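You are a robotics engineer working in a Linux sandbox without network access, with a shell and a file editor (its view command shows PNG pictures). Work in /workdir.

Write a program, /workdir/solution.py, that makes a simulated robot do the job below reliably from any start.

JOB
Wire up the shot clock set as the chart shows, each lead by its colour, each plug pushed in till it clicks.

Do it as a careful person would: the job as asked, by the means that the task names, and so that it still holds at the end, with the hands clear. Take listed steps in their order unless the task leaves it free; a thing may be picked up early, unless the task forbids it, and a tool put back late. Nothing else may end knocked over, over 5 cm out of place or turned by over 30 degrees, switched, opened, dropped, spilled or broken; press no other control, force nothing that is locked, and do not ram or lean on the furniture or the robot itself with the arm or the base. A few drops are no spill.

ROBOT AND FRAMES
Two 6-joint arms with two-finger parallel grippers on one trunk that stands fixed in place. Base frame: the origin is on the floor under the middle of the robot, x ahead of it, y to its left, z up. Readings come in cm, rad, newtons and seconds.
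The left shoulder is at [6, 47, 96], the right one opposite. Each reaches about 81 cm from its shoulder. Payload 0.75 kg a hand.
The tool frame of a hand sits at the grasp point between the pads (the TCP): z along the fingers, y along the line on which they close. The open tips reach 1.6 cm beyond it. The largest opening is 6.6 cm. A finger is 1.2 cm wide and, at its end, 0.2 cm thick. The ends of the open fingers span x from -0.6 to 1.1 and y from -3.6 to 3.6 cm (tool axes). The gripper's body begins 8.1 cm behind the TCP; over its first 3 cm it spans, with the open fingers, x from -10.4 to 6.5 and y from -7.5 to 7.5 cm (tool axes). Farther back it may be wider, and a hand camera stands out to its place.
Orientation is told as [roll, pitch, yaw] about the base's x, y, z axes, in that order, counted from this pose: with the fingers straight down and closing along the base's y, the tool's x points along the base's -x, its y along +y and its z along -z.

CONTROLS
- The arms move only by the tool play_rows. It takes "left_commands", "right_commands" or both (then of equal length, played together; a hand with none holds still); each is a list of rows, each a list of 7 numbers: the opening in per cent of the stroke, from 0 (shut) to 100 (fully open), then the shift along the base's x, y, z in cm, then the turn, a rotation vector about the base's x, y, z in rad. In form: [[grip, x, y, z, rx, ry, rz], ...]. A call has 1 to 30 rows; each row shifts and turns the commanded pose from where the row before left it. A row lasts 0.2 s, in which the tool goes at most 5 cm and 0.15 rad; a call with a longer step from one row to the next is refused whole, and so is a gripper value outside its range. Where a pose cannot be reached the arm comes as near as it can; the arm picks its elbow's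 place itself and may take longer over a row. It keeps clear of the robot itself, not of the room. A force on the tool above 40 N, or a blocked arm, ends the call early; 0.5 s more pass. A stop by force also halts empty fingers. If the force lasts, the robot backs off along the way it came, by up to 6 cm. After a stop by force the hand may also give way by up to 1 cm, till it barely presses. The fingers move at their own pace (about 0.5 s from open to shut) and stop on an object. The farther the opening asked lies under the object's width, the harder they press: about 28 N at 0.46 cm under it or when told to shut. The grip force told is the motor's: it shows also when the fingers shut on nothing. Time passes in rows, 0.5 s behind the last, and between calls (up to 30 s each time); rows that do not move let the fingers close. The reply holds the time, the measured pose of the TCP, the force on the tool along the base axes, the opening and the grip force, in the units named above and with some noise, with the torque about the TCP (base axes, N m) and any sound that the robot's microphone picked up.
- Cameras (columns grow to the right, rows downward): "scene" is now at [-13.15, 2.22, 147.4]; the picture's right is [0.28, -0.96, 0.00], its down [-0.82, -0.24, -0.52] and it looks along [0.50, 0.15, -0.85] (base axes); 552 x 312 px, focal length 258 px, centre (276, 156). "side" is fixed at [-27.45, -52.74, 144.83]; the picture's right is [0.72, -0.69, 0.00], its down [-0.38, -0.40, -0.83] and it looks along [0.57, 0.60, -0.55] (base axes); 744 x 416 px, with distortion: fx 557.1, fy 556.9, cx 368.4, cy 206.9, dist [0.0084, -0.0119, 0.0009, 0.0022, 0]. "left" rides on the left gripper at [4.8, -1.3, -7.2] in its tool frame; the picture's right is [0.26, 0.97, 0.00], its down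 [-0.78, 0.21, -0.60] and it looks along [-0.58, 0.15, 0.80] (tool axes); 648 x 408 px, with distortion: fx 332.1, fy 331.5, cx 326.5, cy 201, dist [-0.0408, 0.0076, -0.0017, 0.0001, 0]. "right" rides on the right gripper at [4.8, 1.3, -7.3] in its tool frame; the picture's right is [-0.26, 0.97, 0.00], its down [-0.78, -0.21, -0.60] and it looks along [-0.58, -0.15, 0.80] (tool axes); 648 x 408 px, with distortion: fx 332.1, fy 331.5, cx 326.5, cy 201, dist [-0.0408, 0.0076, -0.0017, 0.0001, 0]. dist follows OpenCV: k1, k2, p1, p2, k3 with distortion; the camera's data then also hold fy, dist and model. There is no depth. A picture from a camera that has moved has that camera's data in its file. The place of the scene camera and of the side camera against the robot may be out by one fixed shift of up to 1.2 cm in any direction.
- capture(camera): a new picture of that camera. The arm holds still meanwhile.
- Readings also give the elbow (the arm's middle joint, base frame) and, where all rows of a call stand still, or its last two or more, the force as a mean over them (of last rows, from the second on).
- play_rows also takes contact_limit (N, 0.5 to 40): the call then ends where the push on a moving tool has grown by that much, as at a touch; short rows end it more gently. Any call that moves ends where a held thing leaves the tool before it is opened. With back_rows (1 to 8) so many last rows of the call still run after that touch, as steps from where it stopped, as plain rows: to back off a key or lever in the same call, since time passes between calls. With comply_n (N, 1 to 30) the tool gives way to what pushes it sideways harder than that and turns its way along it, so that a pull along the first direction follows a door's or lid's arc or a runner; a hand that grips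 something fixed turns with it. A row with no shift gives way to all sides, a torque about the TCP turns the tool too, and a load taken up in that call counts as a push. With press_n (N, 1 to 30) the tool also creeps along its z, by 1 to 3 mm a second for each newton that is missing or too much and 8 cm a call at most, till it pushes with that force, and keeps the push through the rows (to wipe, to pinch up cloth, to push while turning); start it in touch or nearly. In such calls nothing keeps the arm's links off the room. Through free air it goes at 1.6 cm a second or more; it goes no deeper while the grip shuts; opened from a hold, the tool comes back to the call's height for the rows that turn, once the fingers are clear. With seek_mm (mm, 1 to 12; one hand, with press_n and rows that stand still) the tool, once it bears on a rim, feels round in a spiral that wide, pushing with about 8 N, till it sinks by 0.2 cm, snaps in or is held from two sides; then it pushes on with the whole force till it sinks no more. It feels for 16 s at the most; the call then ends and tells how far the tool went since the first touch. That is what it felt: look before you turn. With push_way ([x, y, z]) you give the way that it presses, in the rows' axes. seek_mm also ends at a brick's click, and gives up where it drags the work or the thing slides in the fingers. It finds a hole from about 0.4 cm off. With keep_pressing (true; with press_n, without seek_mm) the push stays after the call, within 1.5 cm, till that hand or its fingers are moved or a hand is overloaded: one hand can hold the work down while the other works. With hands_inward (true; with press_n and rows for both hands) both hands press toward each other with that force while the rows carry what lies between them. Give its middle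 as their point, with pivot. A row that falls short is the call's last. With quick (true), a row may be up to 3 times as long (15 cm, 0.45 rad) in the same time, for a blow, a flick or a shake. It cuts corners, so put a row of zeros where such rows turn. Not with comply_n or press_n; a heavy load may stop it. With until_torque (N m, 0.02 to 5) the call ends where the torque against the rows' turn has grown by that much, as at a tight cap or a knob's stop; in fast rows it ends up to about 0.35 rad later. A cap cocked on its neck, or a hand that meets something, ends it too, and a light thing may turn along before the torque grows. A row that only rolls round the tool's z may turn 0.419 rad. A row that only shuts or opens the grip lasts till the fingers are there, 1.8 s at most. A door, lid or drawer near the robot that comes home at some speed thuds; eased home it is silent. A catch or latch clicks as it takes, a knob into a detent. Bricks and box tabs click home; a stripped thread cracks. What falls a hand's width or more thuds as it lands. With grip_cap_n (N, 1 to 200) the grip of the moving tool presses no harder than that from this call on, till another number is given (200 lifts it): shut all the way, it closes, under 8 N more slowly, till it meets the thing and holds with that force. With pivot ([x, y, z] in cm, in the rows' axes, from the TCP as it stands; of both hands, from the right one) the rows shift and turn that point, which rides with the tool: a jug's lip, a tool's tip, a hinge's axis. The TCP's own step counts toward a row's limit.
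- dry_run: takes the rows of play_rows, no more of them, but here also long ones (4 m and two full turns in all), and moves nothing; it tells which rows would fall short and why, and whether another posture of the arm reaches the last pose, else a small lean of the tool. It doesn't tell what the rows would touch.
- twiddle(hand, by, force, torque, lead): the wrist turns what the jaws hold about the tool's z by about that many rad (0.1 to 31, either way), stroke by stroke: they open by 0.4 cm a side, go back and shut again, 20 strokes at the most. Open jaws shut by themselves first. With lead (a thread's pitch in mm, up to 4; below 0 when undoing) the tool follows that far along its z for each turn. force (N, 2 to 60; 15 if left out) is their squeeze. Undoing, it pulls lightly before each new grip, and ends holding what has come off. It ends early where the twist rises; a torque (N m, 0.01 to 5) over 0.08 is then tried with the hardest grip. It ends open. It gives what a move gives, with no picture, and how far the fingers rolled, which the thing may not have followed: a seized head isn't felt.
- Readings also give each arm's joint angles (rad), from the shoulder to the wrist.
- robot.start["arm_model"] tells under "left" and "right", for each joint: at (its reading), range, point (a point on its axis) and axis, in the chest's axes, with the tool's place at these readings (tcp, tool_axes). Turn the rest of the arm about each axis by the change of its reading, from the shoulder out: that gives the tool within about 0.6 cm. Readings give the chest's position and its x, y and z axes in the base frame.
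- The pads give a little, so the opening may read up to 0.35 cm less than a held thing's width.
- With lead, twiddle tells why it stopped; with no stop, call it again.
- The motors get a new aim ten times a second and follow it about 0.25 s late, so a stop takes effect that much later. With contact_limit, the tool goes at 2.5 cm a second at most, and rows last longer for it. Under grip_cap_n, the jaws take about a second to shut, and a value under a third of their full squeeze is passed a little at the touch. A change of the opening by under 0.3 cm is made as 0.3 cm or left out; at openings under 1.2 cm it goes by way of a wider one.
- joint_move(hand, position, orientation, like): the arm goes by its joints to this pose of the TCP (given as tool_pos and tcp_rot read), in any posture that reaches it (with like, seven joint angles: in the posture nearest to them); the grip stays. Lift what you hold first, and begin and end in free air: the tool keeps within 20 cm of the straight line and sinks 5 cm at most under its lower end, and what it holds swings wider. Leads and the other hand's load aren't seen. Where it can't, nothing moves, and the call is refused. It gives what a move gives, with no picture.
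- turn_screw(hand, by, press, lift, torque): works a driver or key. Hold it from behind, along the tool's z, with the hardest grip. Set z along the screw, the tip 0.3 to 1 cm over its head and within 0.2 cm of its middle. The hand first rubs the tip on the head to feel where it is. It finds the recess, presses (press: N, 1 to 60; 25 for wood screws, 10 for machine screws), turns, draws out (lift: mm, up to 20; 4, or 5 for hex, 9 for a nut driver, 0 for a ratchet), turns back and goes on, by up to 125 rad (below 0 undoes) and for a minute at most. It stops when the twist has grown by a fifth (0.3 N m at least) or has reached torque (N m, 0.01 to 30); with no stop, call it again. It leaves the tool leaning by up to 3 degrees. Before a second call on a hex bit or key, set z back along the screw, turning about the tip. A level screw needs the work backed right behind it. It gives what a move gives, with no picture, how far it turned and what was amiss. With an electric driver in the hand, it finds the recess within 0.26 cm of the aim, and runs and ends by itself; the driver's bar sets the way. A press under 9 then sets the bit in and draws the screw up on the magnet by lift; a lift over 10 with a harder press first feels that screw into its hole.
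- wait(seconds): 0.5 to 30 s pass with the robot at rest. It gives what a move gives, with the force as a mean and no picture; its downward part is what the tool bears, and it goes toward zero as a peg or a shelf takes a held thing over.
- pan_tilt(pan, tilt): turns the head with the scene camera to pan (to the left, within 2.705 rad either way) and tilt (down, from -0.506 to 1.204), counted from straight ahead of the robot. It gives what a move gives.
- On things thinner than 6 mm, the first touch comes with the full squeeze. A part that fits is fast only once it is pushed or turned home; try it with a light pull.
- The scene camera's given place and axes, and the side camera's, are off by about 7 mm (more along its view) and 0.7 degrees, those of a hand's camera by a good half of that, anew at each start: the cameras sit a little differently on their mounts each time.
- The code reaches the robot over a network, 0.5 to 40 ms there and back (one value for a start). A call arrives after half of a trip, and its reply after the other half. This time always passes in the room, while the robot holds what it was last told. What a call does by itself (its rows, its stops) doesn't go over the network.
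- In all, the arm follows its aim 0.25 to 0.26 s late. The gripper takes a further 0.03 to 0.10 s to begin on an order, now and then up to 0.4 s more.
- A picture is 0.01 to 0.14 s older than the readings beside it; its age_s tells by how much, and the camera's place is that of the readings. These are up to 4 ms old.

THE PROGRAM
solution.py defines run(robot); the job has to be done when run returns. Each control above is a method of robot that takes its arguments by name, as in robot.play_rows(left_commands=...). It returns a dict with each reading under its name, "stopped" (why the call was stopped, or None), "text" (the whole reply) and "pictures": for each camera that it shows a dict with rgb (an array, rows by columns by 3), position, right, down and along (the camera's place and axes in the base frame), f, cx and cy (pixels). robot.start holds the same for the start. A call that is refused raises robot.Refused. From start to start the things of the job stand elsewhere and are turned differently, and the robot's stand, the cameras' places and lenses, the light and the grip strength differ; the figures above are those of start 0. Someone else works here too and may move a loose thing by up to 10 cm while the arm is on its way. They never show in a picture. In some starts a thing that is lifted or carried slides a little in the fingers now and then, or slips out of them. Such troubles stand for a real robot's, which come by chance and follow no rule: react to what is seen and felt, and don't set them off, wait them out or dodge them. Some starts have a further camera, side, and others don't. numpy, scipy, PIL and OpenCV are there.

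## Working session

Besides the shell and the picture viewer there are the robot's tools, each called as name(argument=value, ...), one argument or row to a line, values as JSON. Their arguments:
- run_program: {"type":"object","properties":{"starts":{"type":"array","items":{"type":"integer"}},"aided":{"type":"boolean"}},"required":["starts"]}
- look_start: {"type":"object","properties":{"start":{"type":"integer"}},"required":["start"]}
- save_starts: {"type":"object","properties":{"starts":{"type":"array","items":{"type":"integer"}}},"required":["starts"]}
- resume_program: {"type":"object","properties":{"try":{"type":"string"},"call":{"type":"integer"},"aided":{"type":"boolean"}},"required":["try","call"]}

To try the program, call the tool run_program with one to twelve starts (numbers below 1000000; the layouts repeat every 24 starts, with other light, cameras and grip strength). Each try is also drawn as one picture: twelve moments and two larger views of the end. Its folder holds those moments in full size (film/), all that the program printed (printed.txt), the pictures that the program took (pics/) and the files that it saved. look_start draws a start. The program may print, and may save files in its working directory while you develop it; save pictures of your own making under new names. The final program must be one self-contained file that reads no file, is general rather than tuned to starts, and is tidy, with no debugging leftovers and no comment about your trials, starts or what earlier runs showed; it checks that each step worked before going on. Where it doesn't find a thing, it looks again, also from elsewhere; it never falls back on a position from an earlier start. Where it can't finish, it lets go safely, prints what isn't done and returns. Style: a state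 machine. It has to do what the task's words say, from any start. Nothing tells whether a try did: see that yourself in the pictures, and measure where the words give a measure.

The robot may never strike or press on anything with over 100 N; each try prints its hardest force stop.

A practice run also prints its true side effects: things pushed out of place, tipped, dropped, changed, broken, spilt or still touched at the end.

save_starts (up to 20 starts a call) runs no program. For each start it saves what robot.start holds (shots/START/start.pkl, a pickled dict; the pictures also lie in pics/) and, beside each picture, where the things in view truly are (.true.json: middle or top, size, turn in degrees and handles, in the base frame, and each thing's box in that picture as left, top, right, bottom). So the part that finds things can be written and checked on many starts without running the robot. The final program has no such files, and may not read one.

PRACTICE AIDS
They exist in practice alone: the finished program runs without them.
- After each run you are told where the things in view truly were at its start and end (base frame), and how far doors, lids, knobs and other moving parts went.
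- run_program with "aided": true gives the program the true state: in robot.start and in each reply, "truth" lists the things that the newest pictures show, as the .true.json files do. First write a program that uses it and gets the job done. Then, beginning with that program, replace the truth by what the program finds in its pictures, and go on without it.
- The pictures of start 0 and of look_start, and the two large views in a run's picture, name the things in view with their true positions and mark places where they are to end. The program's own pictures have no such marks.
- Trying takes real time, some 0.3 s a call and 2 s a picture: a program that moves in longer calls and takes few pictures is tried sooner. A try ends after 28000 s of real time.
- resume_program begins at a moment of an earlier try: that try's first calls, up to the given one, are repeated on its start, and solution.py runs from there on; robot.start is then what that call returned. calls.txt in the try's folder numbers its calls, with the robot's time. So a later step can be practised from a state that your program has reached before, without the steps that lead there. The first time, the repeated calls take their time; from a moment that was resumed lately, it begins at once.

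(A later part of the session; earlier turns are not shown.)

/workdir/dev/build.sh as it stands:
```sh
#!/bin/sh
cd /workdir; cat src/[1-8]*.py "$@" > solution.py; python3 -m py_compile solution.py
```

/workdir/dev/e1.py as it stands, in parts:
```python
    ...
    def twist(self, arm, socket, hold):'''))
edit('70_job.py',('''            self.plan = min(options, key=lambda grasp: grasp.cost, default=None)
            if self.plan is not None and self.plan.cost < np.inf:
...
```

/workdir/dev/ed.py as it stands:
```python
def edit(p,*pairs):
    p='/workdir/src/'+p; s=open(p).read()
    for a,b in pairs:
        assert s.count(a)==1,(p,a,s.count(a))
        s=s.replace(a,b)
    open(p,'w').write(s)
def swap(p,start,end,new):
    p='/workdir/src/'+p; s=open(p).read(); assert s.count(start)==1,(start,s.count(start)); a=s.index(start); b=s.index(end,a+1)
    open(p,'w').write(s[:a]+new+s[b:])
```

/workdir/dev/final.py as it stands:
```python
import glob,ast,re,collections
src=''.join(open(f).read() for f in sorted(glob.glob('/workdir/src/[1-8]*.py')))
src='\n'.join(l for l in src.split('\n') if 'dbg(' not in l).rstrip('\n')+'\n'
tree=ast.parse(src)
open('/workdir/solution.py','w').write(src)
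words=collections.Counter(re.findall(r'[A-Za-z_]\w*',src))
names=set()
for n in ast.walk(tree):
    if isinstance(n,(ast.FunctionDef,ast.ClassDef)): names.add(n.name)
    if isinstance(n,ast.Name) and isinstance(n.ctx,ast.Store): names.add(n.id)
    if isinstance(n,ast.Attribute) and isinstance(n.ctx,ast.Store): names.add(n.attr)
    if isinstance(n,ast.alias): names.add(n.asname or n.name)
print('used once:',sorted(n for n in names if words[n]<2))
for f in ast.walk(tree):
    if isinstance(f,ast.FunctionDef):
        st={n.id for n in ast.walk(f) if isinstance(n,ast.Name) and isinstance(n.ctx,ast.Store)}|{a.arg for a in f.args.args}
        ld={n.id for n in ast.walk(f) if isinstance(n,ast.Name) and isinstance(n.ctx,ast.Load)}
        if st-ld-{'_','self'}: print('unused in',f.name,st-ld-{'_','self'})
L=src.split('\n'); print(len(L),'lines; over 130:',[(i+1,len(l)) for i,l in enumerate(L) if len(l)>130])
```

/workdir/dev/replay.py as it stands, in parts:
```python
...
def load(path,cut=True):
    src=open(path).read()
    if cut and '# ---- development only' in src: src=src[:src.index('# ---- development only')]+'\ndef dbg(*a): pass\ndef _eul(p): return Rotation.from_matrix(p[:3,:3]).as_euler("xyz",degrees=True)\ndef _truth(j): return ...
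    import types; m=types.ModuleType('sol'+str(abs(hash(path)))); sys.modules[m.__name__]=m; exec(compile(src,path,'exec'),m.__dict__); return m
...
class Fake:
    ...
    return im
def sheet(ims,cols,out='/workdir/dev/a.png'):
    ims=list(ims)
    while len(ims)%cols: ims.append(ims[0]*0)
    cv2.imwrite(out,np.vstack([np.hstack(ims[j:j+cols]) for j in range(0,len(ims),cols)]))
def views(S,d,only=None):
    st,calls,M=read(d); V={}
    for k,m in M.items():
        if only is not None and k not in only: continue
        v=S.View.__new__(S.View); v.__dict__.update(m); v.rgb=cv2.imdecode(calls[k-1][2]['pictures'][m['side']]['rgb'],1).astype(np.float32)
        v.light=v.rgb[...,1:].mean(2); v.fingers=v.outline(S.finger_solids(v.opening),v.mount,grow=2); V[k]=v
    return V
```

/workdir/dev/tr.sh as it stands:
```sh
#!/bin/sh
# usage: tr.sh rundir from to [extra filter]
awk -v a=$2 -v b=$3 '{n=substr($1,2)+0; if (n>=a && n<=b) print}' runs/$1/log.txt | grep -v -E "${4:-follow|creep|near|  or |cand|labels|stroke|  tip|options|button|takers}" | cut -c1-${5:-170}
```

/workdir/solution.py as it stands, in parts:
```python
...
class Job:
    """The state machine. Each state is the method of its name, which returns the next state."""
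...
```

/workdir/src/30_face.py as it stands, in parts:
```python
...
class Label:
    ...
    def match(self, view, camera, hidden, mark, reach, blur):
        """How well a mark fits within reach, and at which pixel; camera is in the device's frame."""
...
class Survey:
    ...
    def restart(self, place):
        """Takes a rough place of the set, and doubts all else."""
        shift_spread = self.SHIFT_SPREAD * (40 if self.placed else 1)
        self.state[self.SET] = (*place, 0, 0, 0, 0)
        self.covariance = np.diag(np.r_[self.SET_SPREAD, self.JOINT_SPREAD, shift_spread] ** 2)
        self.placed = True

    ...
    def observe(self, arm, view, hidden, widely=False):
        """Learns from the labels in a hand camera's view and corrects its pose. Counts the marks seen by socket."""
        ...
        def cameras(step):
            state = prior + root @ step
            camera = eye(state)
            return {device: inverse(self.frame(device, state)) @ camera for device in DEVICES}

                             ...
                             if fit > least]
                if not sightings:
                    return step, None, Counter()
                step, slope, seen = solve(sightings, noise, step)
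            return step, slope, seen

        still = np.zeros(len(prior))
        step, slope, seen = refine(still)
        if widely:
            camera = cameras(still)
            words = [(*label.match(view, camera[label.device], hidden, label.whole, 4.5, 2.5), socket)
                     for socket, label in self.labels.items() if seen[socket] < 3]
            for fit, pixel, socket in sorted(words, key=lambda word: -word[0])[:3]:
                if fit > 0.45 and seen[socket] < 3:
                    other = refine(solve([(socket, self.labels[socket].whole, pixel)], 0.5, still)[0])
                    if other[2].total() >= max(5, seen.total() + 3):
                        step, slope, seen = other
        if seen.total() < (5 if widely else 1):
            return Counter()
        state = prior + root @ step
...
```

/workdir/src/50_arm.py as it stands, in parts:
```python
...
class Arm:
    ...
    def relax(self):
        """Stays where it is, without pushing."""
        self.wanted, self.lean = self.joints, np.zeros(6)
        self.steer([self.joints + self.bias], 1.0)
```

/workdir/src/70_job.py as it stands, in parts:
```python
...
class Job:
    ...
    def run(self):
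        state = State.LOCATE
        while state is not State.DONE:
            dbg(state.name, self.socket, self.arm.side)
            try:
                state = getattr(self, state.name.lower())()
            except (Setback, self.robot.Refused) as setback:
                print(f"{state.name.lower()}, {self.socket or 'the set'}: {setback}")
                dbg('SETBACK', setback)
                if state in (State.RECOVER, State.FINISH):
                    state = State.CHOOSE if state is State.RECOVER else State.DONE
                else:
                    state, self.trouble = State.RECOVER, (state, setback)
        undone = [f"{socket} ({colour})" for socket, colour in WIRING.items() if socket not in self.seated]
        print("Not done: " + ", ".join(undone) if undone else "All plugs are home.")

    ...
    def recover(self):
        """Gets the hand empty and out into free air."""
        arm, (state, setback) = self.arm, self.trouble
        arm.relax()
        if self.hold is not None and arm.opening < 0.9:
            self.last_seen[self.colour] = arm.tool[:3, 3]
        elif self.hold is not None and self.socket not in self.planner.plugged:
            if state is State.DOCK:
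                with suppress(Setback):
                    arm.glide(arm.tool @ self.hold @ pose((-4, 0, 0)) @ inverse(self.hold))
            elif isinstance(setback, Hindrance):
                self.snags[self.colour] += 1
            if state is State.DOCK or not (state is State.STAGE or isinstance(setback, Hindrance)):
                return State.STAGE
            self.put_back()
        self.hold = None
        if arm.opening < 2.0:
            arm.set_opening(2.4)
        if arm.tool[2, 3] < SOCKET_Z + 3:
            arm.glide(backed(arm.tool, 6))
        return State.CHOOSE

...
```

```bash
cd /workdir && python3 - <<'EOF'
import sys; sys.path.insert(0,'/workdir/dev')
from ed import *
edit('30_face.py',('''            camera = cameras(still)
            words = [(*label.match(view, camera[label.device], hidden, label.whole, 4.5, 2.5), socket)
''','''            camera, reach = cameras(still), 4.5 if self.trusted else 8.0
            words = [(*label.match(view, camera[label.device], hidden, label.whole, reach, 2.5), socket)
'''))
EOF
python3 dev/final.py; cp solution.py dev/cand.py; cp old/final_v1.py solution.py; cat > dev/t7.py <<'EOF'
import sys,time; sys.path.insert(0,'dev')
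from replay import *
for name in ('old/final_v1.py','dev/cand.py'):
    S=load(name); d='runs/032_start121'; V=views(S,d); R=Fake(d)
    for k in (8,10,12,14,19,23):
        v=V[k]; out=''; t=time.time()
        for dx in (-5,-2.5,0,2.5,5):
            for dy in (-4,-2,0,2,4):
                J=S.Job(R); a=J.arms[v.side=='right']; a.mount=v.mount; J.calibration.restart((52+dx,-.3+dy))
                seen=J.calibration.observe(a,v,v.fingers,True)
                e=np.linalg.norm(J.calibration.state[:2]-(52,0))
                out+='.' if not seen else 'o' if e<2.5 else 'X'
            out+=' '
        print(name,k,out,round((time.time()-t)/25,2))
EOF
python3 dev/t7.py
```

```text
used once: ['carry', 'choose', 'inspect', 'locate', 'recover', 'regrip', 'release', 'scout', 'seat', 'stage']
1687 lines; over 130: []
old/final_v1.py 8 ..... oooo. ooooo oooo. .....  0.2
old/final_v1.py 10 .o... ooooo ooooo ooooo .....  0.23
old/final_v1.py 12 ..... ooooo ooooo ..... .....  0.33
old/final_v1.py 14 .ooo. ooooo ooooo .oooo .oo..  0.2
old/final_v1.py 19 ....o ooooo ooooo ..... .....  0.4
old/final_v1.py 23 ..... ooooo ooooo ...oo .....  0.34
dev/cand.py 8 ..... ooooo ooooo ooooo .....  0.32
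dev/cand.py 10 ..... ooooo ooooo ooooo .o...  0.32
dev/cand.py 12 oooo. ooooo ooooo .oooo .....  0.5
dev/cand.py 14 .oooo ooooo ooooo ooooo ooo..  0.28
dev/cand.py 19 oo.oo ooooo ooooo .oooo .....  0.6
dev/cand.py 23 XoX.. ooooo ooooo ooXX. ..XX.  0.54
```

```bash
cd /workdir && python3 - <<'EOF'
import sys; sys.path.insert(0,'/workdir/dev')
from ed import *
edit('30_face.py',('''        if widely:
            camera, reach = cameras(still), 4.5 if self.trusted else 8.0
            words = [(*label.match(view, camera[label.device], hidden, label.whole, reach, 2.5), socket)
''','''        distances = (0,) if self.trusted else (0, -2, 2)  # how much farther the set may be, in its spreads
        for distance in distances if widely else ():
            camera = cameras(np.r_[distance, still[1:]])
            words = [(*label.match(view, camera[label.device], hidden, label.whole, 4.5, 2.5), socket)
'''))
EOF
python3 dev/final.py; cp solution.py dev/cand.py; cp old/final_v1.py solution.py; sed -i "s/for name in ('old\/final_v1.py','dev\/cand.py')/for name in ('dev\/cand.py',)/" dev/t7.py; python3 dev/t7.py
```

```text
used once: ['carry', 'choose', 'inspect', 'locate', 'recover', 'regrip', 'release', 'scout', 'seat', 'stage']
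1688 lines; over 130: []
dev/cand.py 8 ooooo ooooo ooooo ooooo ooooo  0.43
dev/cand.py 10 oo.oo ooooo ooooo ooooo ooooo  0.44
dev/cand.py 12 ooooo ooooo ooooo ooooo ooooo  0.74
dev/cand.py 14 .ooo. ooooo ooooo ooooo .ooo.  0.32
dev/cand.py 19 ooooo ooooo ooooo oooo. .oooo  0.79
dev/cand.py 23 ooooo ooooo ooooo ooooo oXooo  0.59
```

```bash
cd /workdir && sed -i 's/\btrial\b/change/g' src/*.py && grep -n "change" src/20_camera.py src/30_face.py src/40_plug.py | cut -c1-170; python3 - <<'EOF'
import sys; sys.path.insert(0,'/workdir/dev')
from ed import *
edit('70_job.py',('''            except (Setback, self.robot.Refused) as setback:
''','''            except (Setback, self.robot.Refused, ValueError, cv2.error) as setback:  # the last two: a fit broke down
'''),('''        arm, (state, setback) = self.arm, self.trouble
        arm.relax()
''','''        arm, (state, setback) = self.arm, self.trouble
        with suppress(Setback):
            arm.relax()
'''))
EOF
sh dev/build.sh dev/debug.py
```

```text
src/20_camera.py:84:    """The steepest fall (in colour: change) along each normal, within reach: its pixel, and whether there is one."""
src/20_camera.py:129:        def misses(change):
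src/20_camera.py:130:            seen = project(points, nudged(nominal, change))
src/20_camera.py:134:        step = least_squares(lambda change: np.r_[soften(misses(change) * 10 / reach, 1.0), change / spread], step).x
src/30_face.py:118:        """Allows that a part of the state has changed by about that much."""
src/30_face.py:152:            def misses(change):
src/30_face.py:154:                for device, camera in cameras(change).items():
src/30_face.py:160:            fit = least_squares(lambda change: np.r_[soften(base + slope @ (change - step)), change], step)
src/40_plug.py:107:        change = sample(self.plain, pixels + 2 * normals) - sample(self.plain, pixels - 2 * normals)
src/40_plug.py:109:        return (np.tanh(np.linalg.norm(change, axis=2)) * shown).sum(1) / (shown.sum(1) + 5)
src/40_plug.py:131:        def misses(change, without=None):
src/40_plug.py:132:            frame = placed(change)
src/40_plug.py:136:        step = least_squares(lambda change: np.r_[soften(misses(change) * 4 / reach, 1.0) / 2, change / spread], step).x
```

run_program(
  starts=[133,134,135,136,137,138,139,140,141,142,143,144],
)

```text
start 133: the program ran to its end; ended at 853 s after 484 calls; force stops 0; side effects: none; picture: runs/033_start133/film.png
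truly, at the start (base frame, cm): blue lead middle [28.0, 17.9, 73.3]; blue plug middle [24.4, 34.3, 73.7], turned 163.0 degrees; blue plug middle [28.4, 35.0, 73.7], turned 151.0 degrees; red lead middle [32.9, 14.9, 73.5]; red plug middle [32.9, 31.7, 73.7], turned -4.0 degrees; red plug middle [36.9, 31.5, 73.7], turned -4.0 degrees; yellow lead middle [39.1, 16.9, 73.4]; yellow plug middle [40.9, 33.7, 73.7], turned 169.0 degrees; yellow plug middle [44.8, 32.9, 73.7], turned 166.0 degrees; white lead middle [38.9, -22.5, 74.3]; white plug middle [40.7, -7.3, 74.8], turned 7.0 degrees; hand switch middle [33.7, -8.1, 75.3], turned -83.0 degrees; game horn middle [55.5, 34.7, 79.8], turned -89.0 degrees; hand switch board middle [38.6, -19.6, 73.5], turned -83.0 degrees; game console middle [56.7, -4.8, 77.3], turned -89.0 degrees; shot clock middle [55.9, 18.7, 80.8], turned -89.0 degrees
truly, at the end (base frame, cm): blue lead middle [40.9, 0.9, 76.5]; blue plug middle [51.9, 14.2, 77.6], turned 89.0 degrees; blue plug middle [52.5, -7.9, 77.6], turned -89.0 degrees; red lead middle [43.0, 18.9, 76.3]; red plug middle [51.5, 34.6, 77.6], turned 89.0 degrees; red plug middle [51.9, 23.2, 77.6], turned 89.0 degrees; yellow lead middle [43.6, -10.4, 75.4]; yellow plug middle [52.2, 4.2, 77.6], turned 93.0 degrees; yellow plug middle [52.8, -28.4, 77.6], turned -89.0 degrees; white lead middle [40.2, -22.7, 74.8]; white plug middle [52.6, -13.9, 77.6], turned -88.0 degrees; game horn middle [56.5, 34.7, 79.8], turned -88.0 degrees; possession arrow middle [57.8, -28.3, 79.8], turned -89.0 degrees; hand switch board middle [38.6, -19.6, 73.5], turned -83.0 degrees
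All plugs are home.

start 134: the program ran to its end; ended at 1008 s after 577 calls; force stops 0; side effects: none; picture: runs/033_start134/film.png
truly, at the start (base frame, cm): blue lead middle [28.2, 11.4, 73.4]; blue plug middle [24.7, 27.8, 73.7], turned 21.0 degrees; blue plug middle [28.6, 28.5, 73.7], turned 27.0 degrees; red lead middle [33.9, 16.8, 73.5]; red plug middle [32.9, 33.5, 73.7], turned 153.0 degrees; red plug middle [36.9, 33.7, 73.7], turned -178.0 degrees; yellow lead middle [41.7, 19.4, 73.5]; yellow plug middle [40.7, 36.1, 73.7], turned 43.0 degrees; yellow plug middle [44.7, 36.2, 73.7], turned 164.0 degrees; white lead middle [32.8, -26.9, 74.3]; white plug middle [35.8, -12.0, 74.8], turned 2.0 degrees; hand switch middle [28.8, -12.2, 75.3], turned -88.0 degrees; game console middle [53.5, -6.0, 77.3], turned -89.0 degrees; shot clock set board middle [53.5, 0.5, 73.5], turned -89.0 degrees; hand switch board middle [32.7, -24.1, 73.5], turned -88.0 degrees; shot clock middle [53.0, 17.5, 80.8], turned -89.0 degrees
truly, at the end (base frame, cm): blue lead middle [35.6, 2.2, 75.2]; blue plug middle [49.1, -9.0, 77.6], turned -84.0 degrees; blue plug middle [49.0, 13.3, 77.6], turned 86.0 degrees; red lead middle [32.5, 27.2, 75.3]; red plug middle [48.8, 33.6, 77.6], turned 89.0 degrees; red plug middle [49.2, 22.3, 77.6], turned 88.0 degrees; yellow lead middle [39.6, -8.3, 74.7]; yellow plug middle [49.3, -29.4, 77.6], turned -90.0 degrees; yellow plug middle [47.2, 19.1, 73.7], turned -11.0 degrees; white lead middle [34.8, -24.9, 75.0]; white plug middle [49.2, -15.0, 77.6], turned -89.0 degrees; game horn middle [53.9, 33.6, 79.8], turned -90.0 degrees; hand switch board middle [32.7, -24.1, 73.5], turned -88.0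 degrees; possession arrow middle [54.3, -29.4, 79.8], turned -90.0 degrees
grasp, console ARROW: the fingers closed on 1.75 cm, not on the plug
grasp, console ARROW: the fingers closed on 1.58 cm, not on the plug
grasp, console ARROW: the fingers closed on 1.69 cm, not on the plug
grasp, console ARROW: the left arm did not finish its move: stopped in row 5 (left hand): the held thing left the tool; the commanded pose is now the measured one
grasp, console ARROW: the plug is no longer where it was seen
grasp, console ARROW: the plug is no longer where it was seen
grasp, console ARROW: the fingers closed on 1.66 cm, not on the plug
grasp, console ARROW: the plug is no longer where it was seen
grasp, console ARROW: the plug is no longer where it was seen
Not done: console ARROW (yellow)

start 135: the program ran to its end; ended at 1025 s after 576 calls; force stops 0; side effects: none; picture: runs/033_start135/film.png
truly, at the start (base frame, cm): blue lead middle [27.3, 15.4, 73.4]; blue plug middle [24.8, 32.0, 73.7], turned 17.0 degrees; blue plug middle [28.8, 32.5, 73.7], turned 24.0 degrees; red lead middle [33.3, 16.5, 73.5]; red plug middle [32.8, 33.2, 73.7], turned -66.0 degrees; red plug middle [36.8, 33.2, 73.7], turned 14.0 degrees; yellow lead middle [43.7, 18.1, 73.4]; yellow plug middle [43.3, 34.8, 73.7], turned 10.0 degrees; yellow plug middle [47.3, 34.8, 73.7], turned 8.0 degrees; white lead middle [38.0, -32.9, 74.3]; white plug middle [41.3, -18.0, 74.8], turned 1.0 degrees; hand switch middle [34.3, -18.1, 75.3], turned -89.0 degrees; game console middle [57.3, -7.4, 77.3], turned -91.0 degrees; shot clock set board middle [57.5, -0.9, 73.5], turned -91.0 degrees; shot clock middle [57.6, 16.1, 80.8], turned -91.0 degrees; hand switch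 board middle [37.9, -30.0, 73.5], turned -89.0 degrees
truly, at the end (base frame, cm): blue lead middle [43.9, -0.4, 75.8]; blue plug middle [53.4, 11.8, 77.6], turned 81.0 degrees; blue plug middle [52.9, -10.2, 77.6], turned -91.0 degrees; red lead middle [43.5, 34.2, 75.6]; red plug middle [53.7, 20.8, 77.6], turned 87.0 degrees; red plug middle [54.9, 32.1, 77.6], turned 87.0 degrees; yellow lead middle [43.5, -15.4, 75.4]; yellow plug middle [53.2, 1.8, 77.6], turned 90.0 degrees; yellow plug middle [52.3, -30.7, 77.6], turned -92.0 degrees; white lead middle [40.5, -28.2, 75.0]; white plug middle [52.7, -16.2, 77.6], turned -91.0 degrees; hand switch board middle [37.9, -30.0, 73.5], turned -89.0 degrees; possession arrow middle [57.3, -30.8, 79.8], turned -92.0 degrees; game horn middle [59.9, 32.1, 79.8], turned -91.0 degrees; hand switch middle [34.3, -18.0, 75.3], turned -90.0 degrees
grasp, horn INPUT: the fingers closed on 1.56 cm, not on the plug
grasp, horn INPUT: the fingers closed on 1.76 cm, not on the plug
All plugs are home.

start 136: the program ran to its end; ended at 923 s after 509 calls; force stops 0; side effects: none; picture: runs/033_start136/film.png
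truly, at the start (base frame, cm): blue lead middle [25.2, 19.4, 73.4]; blue plug middle [24.5, 36.1, 73.7], turned 11.0 degrees; blue plug middle [28.5, 36.2, 73.7], turned 15.0 degrees; red lead middle [33.8, 15.8, 73.4]; red plug middle [33.1, 32.5, 73.7], turned 11.0 degrees; red plug middle [37.1, 32.6, 73.7], turned 15.0 degrees; yellow lead middle [45.6, 16.8, 73.4]; yellow plug middle [42.6, 33.3, 73.7], turned 19.0 degrees; yellow plug middle [46.6, 33.9, 73.7], turned 18.0 degrees; white lead middle [36.1, -26.3, 74.3]; white plug middle [42.8, -12.7, 74.8], turned -13.0 degrees; hand switch middle [36.0, -11.1, 75.3], turned -103.0 degrees; game horn middle [57.6, 32.3, 79.8], turned -92.0 degrees; game console middle [56.7, -7.2, 77.3], turned -92.0 degrees; hand switch board middle [36.7, -23.6, 73.5], turned -103.0 degrees; shot clock set board middle [57.0, -0.7, 73.5], turned -92.0 degrees
truly, at the end (base frame, cm): blue lead middle [41.8, -0.4, 77.8]; blue plug middle [53.6, 11.9, 77.6], turned 84.0 degrees; blue plug middle [53.0, -10.0, 77.6], turned 87.0 degrees; red lead middle [37.2, 26.5, 75.3]; red plug middle [53.6, 32.4, 77.6], turned 88.0 degrees; red plug middle [53.8, 20.9, 77.6], turned 87.0 degrees; yellow lead middle [47.3, -17.8, 77.2]; yellow plug middle [51.9, -30.5, 77.6], turned -91.0 degrees; yellow plug middle [53.7, 2.0, 77.6], turned -93.0 degrees; white lead middle [37.5, -24.1, 75.0]; white plug middle [52.6, -16.0, 77.6], turned -93.0 degrees; hand switch board middle [36.7, -23.6, 73.5], turned -103.0 degrees; possession arrow middle [57.0, -30.7, 79.8], turned -92.0 degrees; game horn middle [58.6, 32.3, 79.8], turned -92.0 degrees
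All plugs are home.

start 137: the program ran to its end; ended at 875 s after 490 calls; force stops 0; side effects: none; picture: runs/033_start137/film.png
truly, at the start (base frame, cm): blue lead middle [23.6, 16.6, 73.3]; blue plug middle [25.1, 33.2, 73.7], turned -4.0 degrees; blue plug middle [29.1, 32.8, 73.7], turned 5.0 degrees; red lead middle [33.8, 15.6, 73.4]; red plug middle [33.3, 32.3, 73.7], turned 10.0 degrees; red plug middle [37.4, 32.3, 73.7], turned 15.0 degrees; yellow lead middle [40.8, 15.0, 73.5]; yellow plug middle [41.4, 31.7, 73.7], turned 43.0 degrees; yellow plug middle [45.3, 31.4, 73.7], turned 14.0 degrees; white lead middle [39.1, -27.5, 74.3]; white plug middle [42.9, -12.8, 74.8], turned -1.0 degrees; game horn middle [54.5, 35.6, 79.8], turned -90.0 degrees; hand switch middle [35.9, -12.6, 75.3], turned -91.0 degrees; shot clock middle [54.6, 19.6, 80.8], turned -90.0 degrees; game console middle [55.0, -3.9, 77.3], turned -90.0 degrees; shot clock set board middle [55.0, 2.6, 73.5], turned -90.0 degrees
truly, at the end (base frame, cm): blue lead middle [38.4, 2.4, 77.2]; blue plug middle [50.4, 15.1, 77.6], turned 89.0 degrees; blue plug middle [51.0, -7.0, 77.6], turned 89.0 degrees; red lead middle [35.2, 27.4, 75.1]; red plug middle [50.3, 35.6, 77.6], turned -92.0 degrees; red plug middle [50.4, 24.1, 77.6], turned 91.0 degrees; yellow lead middle [36.3, -11.4, 75.3]; yellow plug middle [50.7, -27.4, 77.6], turned -90.0 degrees; yellow plug middle [51.0, 5.0, 77.6], turned 94.0 degrees; white lead middle [39.0, -24.2, 75.0]; white plug middle [50.9, -13.0, 77.6], turned -90.0 degrees; game horn middle [55.4, 35.6, 79.8], turned -90.0 degrees; hand switch board middle [39.1, -24.7, 73.5], turned -91.0 degrees; possession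 arrow middle [55.7, -27.4, 79.8], turned -90.0 degrees; shot clock middle [55.4, 19.6, 80.8], turned -90.0 degrees
All plugs are home.

start 138: the program ran to its end; ended at 858 s after 496 calls; force stops 0; side effects: none; picture: runs/033_start138/film.png
truly, at the start (base frame, cm): blue lead middle [25.3, 14.0, 73.4]; blue plug middle [25.7, 30.8, 73.7], turned 8.0 degrees; blue plug middle [29.7, 30.6, 73.7], turned 12.0 degrees; red lead middle [33.8, 15.6, 73.4]; red plug middle [33.3, 32.3, 73.7], turned 16.0 degrees; red plug middle [37.3, 32.3, 73.7], turned 17.0 degrees; yellow lead middle [40.2, 15.7, 73.5]; yellow plug middle [40.8, 32.5, 73.7], turned -10.0 degrees; yellow plug middle [44.7, 32.2, 73.7], turned 5.0 degrees; white lead middle [32.2, -27.8, 74.3]; white plug middle [37.1, -13.3, 74.8], turned -6.0 degrees; hand switch middle [30.2, -12.6, 75.3], turned -96.0 degrees; game horn middle [54.4, 36.0, 79.8], turned -91.0 degrees; shot clock middle [54.1, 20.0, 80.8], turned -91.0 degrees; game console middle [53.9, -3.5, 77.3], turned -91.0 degrees; hand switch board middle [32.4, -24.9, 73.5], turned -96.0 degrees
truly, at the end (base frame, cm): blue lead middle [38.6, 1.6, 77.2]; blue plug middle [49.9, 15.6, 77.6], turned 88.0 degrees; blue plug middle [49.5, -6.4, 77.6], turned 64.0 degrees; red lead middle [33.7, 30.2, 75.2]; red plug middle [50.4, 36.1, 77.6], turned 86.0 degrees; red plug middle [50.1, 24.6, 77.6], turned 88.0 degrees; yellow lead middle [35.1, -9.7, 75.9]; yellow plug middle [49.0, -26.8, 77.6], turned -91.0 degrees; yellow plug middle [49.7, 5.6, 77.6], turned -91.0 degrees; white lead middle [35.5, -23.5, 75.0]; white plug middle [49.4, -12.4, 77.6], turned -91.0 degrees; game horn middle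 [55.4, 36.0, 79.8], turned -91.0 degrees; hand switch board middle [32.4, -24.9, 73.5], turned -96.0 degrees; possession arrow middle [54.0, -27.0, 79.8], turned -91.0 degrees; shot clock middle [55.0, 20.0, 80.8], turned -91.0 degrees
All plugs are home.

start 139: the program ran to its end; ended at 990 s after 586 calls; force stops 0; side effects: none; picture: runs/033_start139/film.png
truly, at the start (base frame, cm): blue lead middle [19.5, 17.6, 68.4]; blue plug middle [24.4, 31.3, 73.7], turned -32.0 degrees; blue plug middle [28.2, 29.8, 73.7], turned -27.0 degrees; red lead middle [33.8, 15.6, 73.4]; red plug middle [33.3, 32.3, 73.7], turned 10.0 degrees; red plug middle [37.3, 32.3, 73.7], turned 14.0 degrees; yellow lead middle [44.0, 16.7, 73.4]; yellow plug middle [42.7, 33.4, 73.7], turned 13.0 degrees; yellow plug middle [46.7, 33.6, 73.7], turned 11.0 degrees; white lead middle [37.4, -30.7, 74.3]; white plug middle [38.8, -15.5, 74.8], turned 8.0 degrees; hand switch middle [31.9, -16.5, 75.3], turned -82.0 degrees; game console middle [56.3, -5.5, 77.3], turned -92.0 degrees; shot clock middle [56.7, 18.0, 80.8], turned -92.0 degrees; shot clock set board middle [56.5, 1.0, 73.5], turned -92.0 degrees; game horn middle [57.1, 34.0, 79.8], turned -92.0 degrees
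truly, at the end (base frame, cm): blue lead middle [40.9, 0.5, 76.4]; blue plug middle [52.4, 13.6, 77.6], turned 87.0 degrees; blue plug middle [52.0, -8.6, 77.6], turned 89.0 degrees; red lead middle [36.4, 28.5, 75.3]; red plug middle [53.2, 34.1, 77.6], turned 87.0 degrees; red plug middle [52.6, 22.6, 77.6], turned 87.0 degrees; yellow lead middle [38.7, -11.7, 75.7]; yellow plug middle [51.3, -28.8, 77.6], turned -92.0 degrees; yellow plug middle [52.1, 3.4, 77.6], turned 93.0 degrees; white lead middle [39.7, -26.6, 74.9]; white plug middle [51.9, -14.6, 77.6], turned -90.0 degrees; hand switch board middle [37.0, -27.9, 73.5], turned -82.0 degrees; game horn middle [58.2, 34.0, 79.8], turned -91.0 degrees; possession arrow middle [56.3, -29.0, 79.8], turned -92.0 degrees; hand switch middle [31.8, -16.5, 75.3], turned -83.0 degrees
grasp, console ARROW: the fingers closed on 1.57 cm, not on the plug
dock, clock INPUT: the plug has slid in the fingers
All plugs are home.

start 140: the program ran to its end; ended at 870 s after 492 calls; force stops 0; side effects: none; picture: runs/033_start140/film.png
truly, at the start (base frame, cm): blue lead middle [40.7, 25.3, 73.4]; blue plug middle [36.6, 41.6, 73.8], turned 10.0 degrees; blue plug middle [40.4, 42.3, 73.8], turned 10.0 degrees; red lead middle [34.2, 15.5, 73.4]; red plug middle [33.3, 32.3, 73.7], turned 3.0 degrees; red plug middle [37.2, 32.3, 73.8], turned 0.0 degrees; yellow lead middle [45.4, 16.6, 73.5]; yellow plug middle [41.2, 32.9, 73.8], turned 10.0 degrees; yellow plug middle [45.1, 33.6, 73.8], turned 10.0 degrees; white lead middle [33.6, -25.1, 74.3]; white plug middle [38.8, -10.8, 74.8], turned -7.0 degrees; hand switch middle [31.8, -9.9, 75.3], turned -97.0 degrees; game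 horn middle [57.9, 35.3, 79.8], turned -92.0 degrees; hand switch board middle [33.9, -22.3, 73.5], turned -97.0 degrees; game console middle [56.5, -4.2, 77.3], turned -92.0 degrees; shot clock middle [57.2, 19.3, 80.8], turned -92.0 degrees
truly, at the end (base frame, cm): blue lead middle [41.5, 3.6, 74.9]; blue plug middle [51.9, -7.1, 77.6], turned 82.0 degrees; blue plug middle [52.9, 15.0, 77.6], turned -92.0 degrees; red lead middle [37.2, 29.8, 74.9]; red plug middle [54.1, 35.5, 77.6], turned -91.0 degrees; red plug middle [53.3, 24.0, 77.6], turned 86.0 degrees; yellow lead middle [42.3, -9.6, 76.2]; yellow plug middle [52.3, 4.9, 77.6], turned 89.0 degrees; yellow plug middle [51.0, -27.4, 77.6], turned -93.0 degrees; white lead middle [36.6, -22.5, 74.9]; white plug middle [51.7, -13.1, 77.6], turned -91.0 degrees; hand switch board middle [33.9, -22.3, 73.5], turned -97.0 degrees; game horn middle [59.1, 35.3, 79.8], turned -92.0 degrees; possession arrow middle [56.0, -27.6, 79.8], turned -93.0 degrees
All plugs are home.

start 141: the program ran to its end; ended at 844 s after 478 calls; force stops 0; side effects: none; picture: runs/033_start141/film.png
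truly, at the start (base frame, cm): blue lead middle [23.7, 16.0, 73.4]; blue plug middle [25.1, 32.6, 73.7], turned -2.0 degrees; blue plug middle [29.1, 32.2, 73.7], turned 6.0 degrees; red lead middle [33.8, 10.6, 73.4]; red plug middle [33.3, 27.3, 73.7], turned 10.0 degrees; red plug middle [37.3, 27.3, 73.7], turned 16.0 degrees; yellow lead middle [40.8, 12.4, 73.5]; yellow plug middle [40.8, 29.2, 73.7], turned 23.0 degrees; yellow plug middle [44.8, 29.1, 73.7], turned 11.0 degrees; white lead middle [33.7, -34.1, 74.3]; white plug middle [36.3, -19.1, 74.8], turned 3.0 degrees; game console middle [53.5, -10.7, 77.3], turned -90.0 degrees; shot clock middle [53.3, 12.8, 80.8], turned -90.0 degrees; hand switch middle [29.4, -19.5, 75.3], turned -87.0 degrees; shot clock set board middle [53.5, -4.2, 73.5], turned -90.0 degrees; game horn middle [53.3, 28.8, 79.8], turned -90.0 degrees
truly, at the end (base frame, cm): blue lead middle [35.2, -2.2, 75.3]; blue plug middle [49.0, -13.6, 77.6], turned -87.0 degrees; blue plug middle [49.1, 8.4, 77.6], turned -18.0 degrees; red lead middle [32.8, 23.0, 75.2]; red plug middle [49.5, 28.9, 77.6], turned 88.0 degrees; red plug middle [49.2, 17.4, 77.6], turned 88.0 degrees; yellow lead middle [34.7, -18.2, 76.0]; yellow plug middle [49.0, -34.1, 77.6], turned -90.0 degrees; yellow plug middle [49.1, -1.6, 77.6], turned -92.0 degrees; white lead middle [35.8, -30.8, 75.0]; white plug middle [49.1, -19.6, 77.6], turned -90.0 degrees; hand switch board middle [33.6, -31.3, 73.5], turned -87.0 degrees; possession arrow middle [54.0, -34.1, 79.8], turned -90.0 degrees; game horn middle [54.6, 28.9, 79.8], turned -90.0 degrees; hand switch middle [29.3, -19.5, 75.3], turned -88.0 degrees
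All plugs are home.

start 142: the program ran to its end; ended at 838 s after 477 calls; force stops 0; side effects: none; picture: runs/033_start142/film.png
truly, at the start (base frame, cm): blue lead middle [26.0, 18.0, 73.4]; blue plug middle [24.6, 34.7, 73.7], turned 7.0 degrees; blue plug middle [28.6, 34.9, 73.7], turned 16.0 degrees; red lead middle [33.6, 22.5, 73.7]; red plug middle [32.0, 39.3, 73.7], turned 174.0 degrees; red plug middle [36.0, 39.4, 73.7], turned 177.0 degrees; yellow lead middle [36.4, 26.7, 73.4]; yellow plug middle [42.3, 42.4, 73.7], turned 156.0 degrees; yellow plug middle [45.9, 40.8, 73.7], turned 154.0 degrees; white lead middle [36.2, -19.4, 74.3]; white plug middle [43.1, -5.8, 74.8], turned -14.0 degrees; game horn middle [56.0, 38.6, 79.8], turned -89.0 degrees; possession arrow middle [56.8, -24.4, 79.8], turned -89.0 degrees; shot clock middle [56.2, 22.6, 80.8], turned -89.0 degrees; hand switch board middle [36.9, -16.6, 73.5], turned -104.0 degrees
truly, at the end (base frame, cm): blue lead middle [39.7, 5.8, 76.9]; blue plug middle [52.1, 18.0, 77.6], turned -89.0 degrees; blue plug middle [52.6, -3.8, 77.6], turned 89.0 degrees; red lead middle [35.4, 31.5, 75.4]; red plug middle [51.9, 38.5, 77.6], turned 88.0 degrees; red plug middle [52.0, 27.0, 77.6], turned 89.0 degrees; yellow lead middle [38.0, -8.3, 75.5]; yellow plug middle [52.8, 8.2, 77.6], turned -84.0 degrees; yellow plug middle [52.7, -24.5, 77.6], turned -89.0 degrees; white lead middle [37.4, -17.8, 75.0]; white plug middle [52.5, -9.8, 77.6], turned -91.0 degrees; game horn middle [56.9, 38.6, 79.8], turned -89.0 degrees; possession arrow middle [57.7, -24.4, 79.8], turned -89.0 degrees; hand switch board middle [36.9, -17.0, 73.5], turned -104.0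 degrees; shot clock middle [57.0, 22.6, 80.8], turned -89.0 degrees
All plugs are home.

start 143: the program ran to its end; ended at 911 s after 513 calls; force stops 0; side effects: none; picture: runs/033_start143/film.png
truly, at the start (base frame, cm): blue lead middle [31.3, 10.7, 73.4]; blue plug middle [25.7, 26.5, 73.7], turned 30.0 degrees; blue plug middle [29.6, 27.6, 73.7], turned -15.0 degrees; red lead middle [34.3, 15.5, 73.4]; red plug middle [33.3, 32.3, 73.7], turned 177.0 degrees; red plug middle [37.3, 32.3, 73.7], turned 159.0 degrees; yellow lead middle [44.2, 17.6, 73.4]; yellow plug middle [43.1, 34.3, 73.7], turned 13.0 degrees; yellow plug middle [47.1, 34.5, 73.7], turned 12.0 degrees; white lead middle [38.1, -27.3, 74.3]; white plug middle [43.1, -12.9, 74.8], turned -6.0 degrees; hand switch middle [36.1, -12.2, 75.3], turned -96.0 degrees; game console middle [56.5, -6.2, 77.3], turned -92.0 degrees; game horn middle [57.6, 33.3, 79.8], turned -92.0 degrees; shot clock set board middle [56.8, 0.3, 73.5], turned -92.0 degrees; shot clock middle [57.1, 17.3, 80.8], turned -92.0 degrees
truly, at the end (base frame, cm): blue lead middle [45.9, -2.2, 75.7]; blue plug middle [53.1, 12.8, 77.6], turned 85.0 degrees; blue plug middle [52.4, -8.8, 77.6], turned -95.0 degrees; red lead middle [37.2, 27.7, 75.2]; red plug middle [54.2, 33.3, 77.6], turned 86.0 degrees; red plug middle [53.3, 21.8, 77.6], turned 88.0 degrees; yellow lead middle [44.1, -15.2, 76.4]; yellow plug middle [51.4, -29.6, 77.6], turned -92.0 degrees; yellow plug middle [53.3, 3.2, 77.6], turned -93.0 degrees; white lead middle [40.7, -24.8, 75.1]; white plug middle [52.0, -14.8, 77.6], turned -94.0 degrees; hand switch board middle [38.4, -24.5, 73.5], turned -96.0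 degrees; possession arrow middle [56.4, -29.8, 79.8], turned -92.0 degrees; game horn middle [59.2, 33.1, 79.8], turned -92.0 degrees
dock, console CLOCK: the tip missed the hole
All plugs are home.

start 144: the program ran to its end; ended at 966 s after 543 calls; force stops 1, the hardest at 40 N; side effects: none; picture: runs/033_start144/film.png
truly, at the start (base frame, cm): blue lead middle [30.7, 30.5, 73.5]; blue plug middle [30.4, 47.4, 73.7], turned 26.0 degrees; blue plug middle [34.4, 47.1, 73.7], turned -22.0 degrees; red lead middle [23.5, 20.9, 73.4]; red plug middle [23.5, 37.7, 73.7], turned 7.0 degrees; red plug middle [27.5, 37.5, 73.7], turned -2.0 degrees; yellow lead middle [34.3, 20.3, 73.6]; yellow plug middle [39.9, 34.1, 73.8], turned -51.0 degrees; yellow plug middle [38.0, 37.6, 73.7], turned 74.0 degrees; white lead middle [30.7, -20.2, 74.3]; white plug middle [35.1, -5.6, 74.8], turned -3.0 degrees; hand switch middle [28.1, -5.2, 75.3], turned -93.0 degrees; game horn middle [47.8, 37.2, 79.8], turned -87.0 degrees; game console middle [49.9, -2.3, 77.3], turned -87.0 degrees; shot clock middle [48.5, 21.2, 80.8], turned -87.0 degrees; shot clock set board middle [49.7, 4.2, 73.5], turned -87.0 degrees
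truly, at the end (base frame, cm): blue lead middle [31.1, 5.2, 75.5]; blue plug middle [45.7, -5.6, 77.6], turned -86.0 degrees; blue plug middle [44.5, 16.4, 77.6], turned 91.0 degrees; red lead middle [27.3, 29.9, 75.3]; red plug middle [43.5, 36.9, 77.6], turned 91.0 degrees; red plug middle [44.1, 25.4, 77.6], turned 92.0 degrees; yellow lead middle [31.2, -9.3, 76.2]; yellow plug middle [46.5, -26.0, 77.6], turned -86.0 degrees; yellow plug middle [45.1, 6.4, 77.6], turned -115.0 degrees; white lead middle [33.9, -9.7, 74.3]; white plug middle [37.5, 6.9, 73.8], turned -31.0 degrees; game horn middle [48.5, 37.2, 79.8], turned -87.0 degrees; possession arrow middle [51.5, -25.8, 79.8], turned -87.0 degrees; shot clock middle [49.3, 21.2, 80.8], turned -87.0 degrees; hand switch board middle [30.9, -17.4, 73.5], turned -93.0 degrees
dock, console SWITCH: the plug has slid in the fingers
stage, console SWITCH: the right arm did not finish its move: stopped in row 3 (right hand): the force on the tool passed its limit at 40 N (the readings are from after the stop); the commanded pose is now the measured one
grasp, console SWITCH: the plug is no longer where it was seen
grasp, console SWITCH: the plug is no longer where it was seen
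grasp, console SWITCH: the plug is no longer where it was seen
grasp, console SWITCH: the plug is no longer where it was seen
grasp, console SWITCH: the plug is no longer where it was seen
Not done: console SWITCH (white)
```

```bash
cd /workdir && cp old/final_v1.py solution.py
```

```text
(no output)
```

```bash
cd /workdir && cmp solution.py old/final_v1.py; sh dev/tr.sh 033_start144 25 150 'follow|creep|near|  or |labels|stroke|  tip|button|takers|delay|CHOOSE|RECOVER|SCOUT|SEARCH' 130 | head -90
```

```text
#27       cand 1.51 0 0.88 [35.38 -5.01 74.04] [ 7.88  1.25 86.1 ]
#27       cand 1.51 0 0.88 [35.38 -5.01 74.04] [ 7.88  1.25 86.1 ]
#27     options ('left', 8.43, [0.0, -12.0, -12.0, -1.1, 3.0], False) ('right', 1.48, [30.0, 0.0, 0.0, -1.9, 2.3], True)
#29 GRASP console SWITCH right
#31       cand 1.51 0 0.76 [35.19 -4.52 74.64] [12.94 -3.86 87.72]
#31       cand 1.57 1 0.88 [35.09 -5.22 75.07] [ 4.03  0.67 87.27]
#31     replan 0.45 [30.0, 0.0, 0.0, -1.9, 3.0] True
#34     plug [35.09 -5.29 75.11] [ 1.86  0.81 87.21]
#39     closed 1.32
#41     hold [ 3.1   0.06 -0.1 ] [ 2.74 -0.42  0.11] 1.32
#41 CARRY console SWITCH right
#41     twist 0.24 -6.0
#44     hold [ 3.24  0.05 -0.07] [ 1.71 -1.47  0.5 ] 1.32
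#47 DOCK console SWITCH right
#51     hold [ 3.42  0.02 -0.1 ] [-0.58 -2.32  0.57] 1.32
#54     hold [ 3.54 -0.02 -0.12] [-1.   -2.88  0.35] 1.32
#56 SETBACK the plug has slid in the fingers
#58 STAGE console SWITCH right
#58       spot [ 38.81 -30.78  73.7 ] -20 4.92 0.23
#60     hold [ 3.37  0.02 -0.16] [ 1.38 -1.46  0.41] 1.32
#64 STOPPED stopped in row 3 (right hand): the force on the tool passed its limit at 40 N (the readings are from after the stop); 
#64 SETBACK the right arm did not finish its move: stopped in row 3 (right hand): the force on the tool passed its limit at 40 N (
#72       cand 1.49 0 0.76 [35.78 -5.72 74.05] [ 3.7   1.68 72.4 ]
#72       cand 1.5 1 0.85 [35.54 -5.58 74.73] [ 5.67  0.86 72.84]
#72       cand 1.49 2 0.82 [35.77 -5.84 74.01] [ 3.99 18.4  65.33]
#72       cand 1.5 3 0.85 [35.54 -5.59 74.71] [ 5.32 -5.26 75.17]
#72     options ('left', 7.48, [0.0, -12.0, -12.0, -1.1, 3.0], False) ('right', 1.69, [30.0, 12.0, 0.0, -1.1, 3.0], True)
#74 GRASP console SWITCH right
#76       cand 1.38 0 0.97 [35.39 -5.65 75.06] [-20.59   0.38  74.88]
#76     replan 1.69 [30.0, 12.0, 0.0, -1.1, 3.0] True
#79     plug [35.39 -5.72 75.08] [-21.74   0.78  74.74]
#84     closed 1.39
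#86     hold [ 2.49  0.01 -0.16] [ 1.57 -3.01  0.55] 1.39
#86 CARRY console SWITCH right
#86     twist 0.36 -6.0
#86 STAGE console SWITCH right
#86       spot [38.81  2.22 73.7 ] 0 3.61 0.06
#88     hold [ 2.4   0.01 -0.13] [ 9.56 -2.74  0.44] 1.39
#96       cand 1.54 0 0.98 [38.8   2.98 73.61] [-10.44   8.36  16.44]
#96       cand 0.93 0 0.33 [66.57  5.04 73.67] [  -4.01    1.31 -105.53]
#96       cand 0.97 1 0.25 [67.09  9.24 74.53] [-2.25 -0.13 71.76]
#96       cand 0.93 2 0.28 [66.33  5.49 74.09] [  1.46  20.1  -85.7 ]
#96       cand 0.99 3 0.27 [67.57  9.85 74.39] [  1.35 -11.44  72.46]
#96       cand 0.87 0 0.08 [67.73  9.69 73.53] [  4.05   2.11 165.96]
#96       cand 0.87 1 0.1 [66.65  9.37 74.61] [  3.41   2.23 167.25]
#96       cand 0.93 2 0.0 [69.98  9.81 74.14] [-0. 18. 16.]
#96       cand 0.93 0 0.33 [66.31  4.44 73.71] [  -4.01    1.38 -106.56]
#96       cand 0.92 1 0.36 [65.23  4.33 74.74] [  -6.32    1.51 -106.23]
#96       cand 0.87 2 0.27 [65.2   4.84 74.3 ] [-17.39  12.88 -97.58]
#96       cand 0.92 3 0.37 [65.63  4.29 74.37] [  -1.2    -9.84 -117.  ]
#96     options ('left', 4.64, [30.0, 0.0, 0.0, -1.9, 3.0], False) ('right', 0.66, [30.0, 0.0, 0.0, -1.9, 3.0], True)
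#98 GRASP console SWITCH right
#100 MEM 187 real 285 cpu 37 sim None
#100       cand 1.41 0 0.86 [38.72  3.   73.94] [14.51  9.3  17.99]
#100       cand 1.35 1 0.83 [38.43  2.91 74.24] [-22.84  10.68  16.69]
#100       cand 1.28 2 0.82 [38.32  2.89 74.28] [-22.41  12.58  16.77]
#100       cand 1.23 3 0.53 [39.33  3.   74.34] [-11.75  -9.85  16.98]
#100     replan 0.62 [30.0, 0.0, 0.0, -1.9, 3.0] True
#103     plug [38.46  2.91 74.11] [21.2  11.7  17.03]
#108     closed 1.42
#110     hold [ 3.5  0.  -0.1] [ 5.41 -2.79  0.4 ] 1.42
#110 CARRY console SWITCH right
#110     twist 0.22 -6.0
#110 STAGE console SWITCH right
#110       spot [34.31  5.21 73.7 ] 20 2.67 0.0
#112     hold [ 3.51 -0.01 -0.05] [ 7.75 -3.35  0.34] 1.42
#120       cand 1.57 0 0.97 [33.87  5.72 73.57] [11.4   8.12 39.8 ]
#120     options ('left', 4.56, [30.0, 0.0, 0.0, -1.9, 3.0], False) ('right', 0.44, [30.0, 0.0, 0.0, -1.9, 3.0], True)
#122 GRASP console SWITCH right
#124       cand 1.31 0 0.87 [33.79  5.6  73.93] [ 5.78  6.98 39.94]
#124       cand 1.26 1 0.63 [33.5   5.56 74.74] [-5.85 -0.99 41.86]
#124       cand 0.98 2 0.69 [33.64  5.5  74.05] [-0.96 15.07 38.42]
#124       cand 1.22 3 0.74 [34.09  5.91 74.21] [21.37 -7.1  41.77]
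#124     replan 0.4 [30.0, 0.0, 0.0, -1.9, 3.0] True
#127     plug [33.69  5.53 73.97] [ 3.71  8.37 39.62]
#132     closed 1.32
#134     hold [ 3.05  0.04 -0.25] [ 0.71 -0.85  0.36] 1.32
#134 CARRY console SWITCH right
#134     twist 0.23 -6.0
#136     hold [ 3.22 -0.04 -0.21] [ 4.02 -2.36 -0.12] 1.32
#136 STAGE console SWITCH right
#136       spot [38.8  6.7 73.7] 40 2.76 0.02
#138     hold [ 3.22 -0.02 -0.21] [ 3.82 -2.37  0.08] 1.32
#147       cand 1.62 0 0.98 [37.75 38.3  73.79] [ 0.78  0.98 88.13]
#147       cand 1.55 0 0.99 [39.91 34.81 73.71] [-4.1   3.58 57.56]
#147       cand 1.25 0 0.46 [36.25 28.87 73.76] [ -13.53   -1.23 -123.58]
#147       cand 1.23 1 0.46 [36.28 28.84 74.82] [ -13.79   -3.31 -123.42]
#147       cand 1.24 2 0.44 [36.4  29.11 74.04] [ -12.05   18.36 -122.84]
#147       cand 1.24 3 0.52 [36.29 28.85 74.72] [ -10.53  -10.01 -122.87]
#147       cand 0.94 0 0.38 [37.66 31.37 73.53] [-18.78   1.46 -91.28]
```

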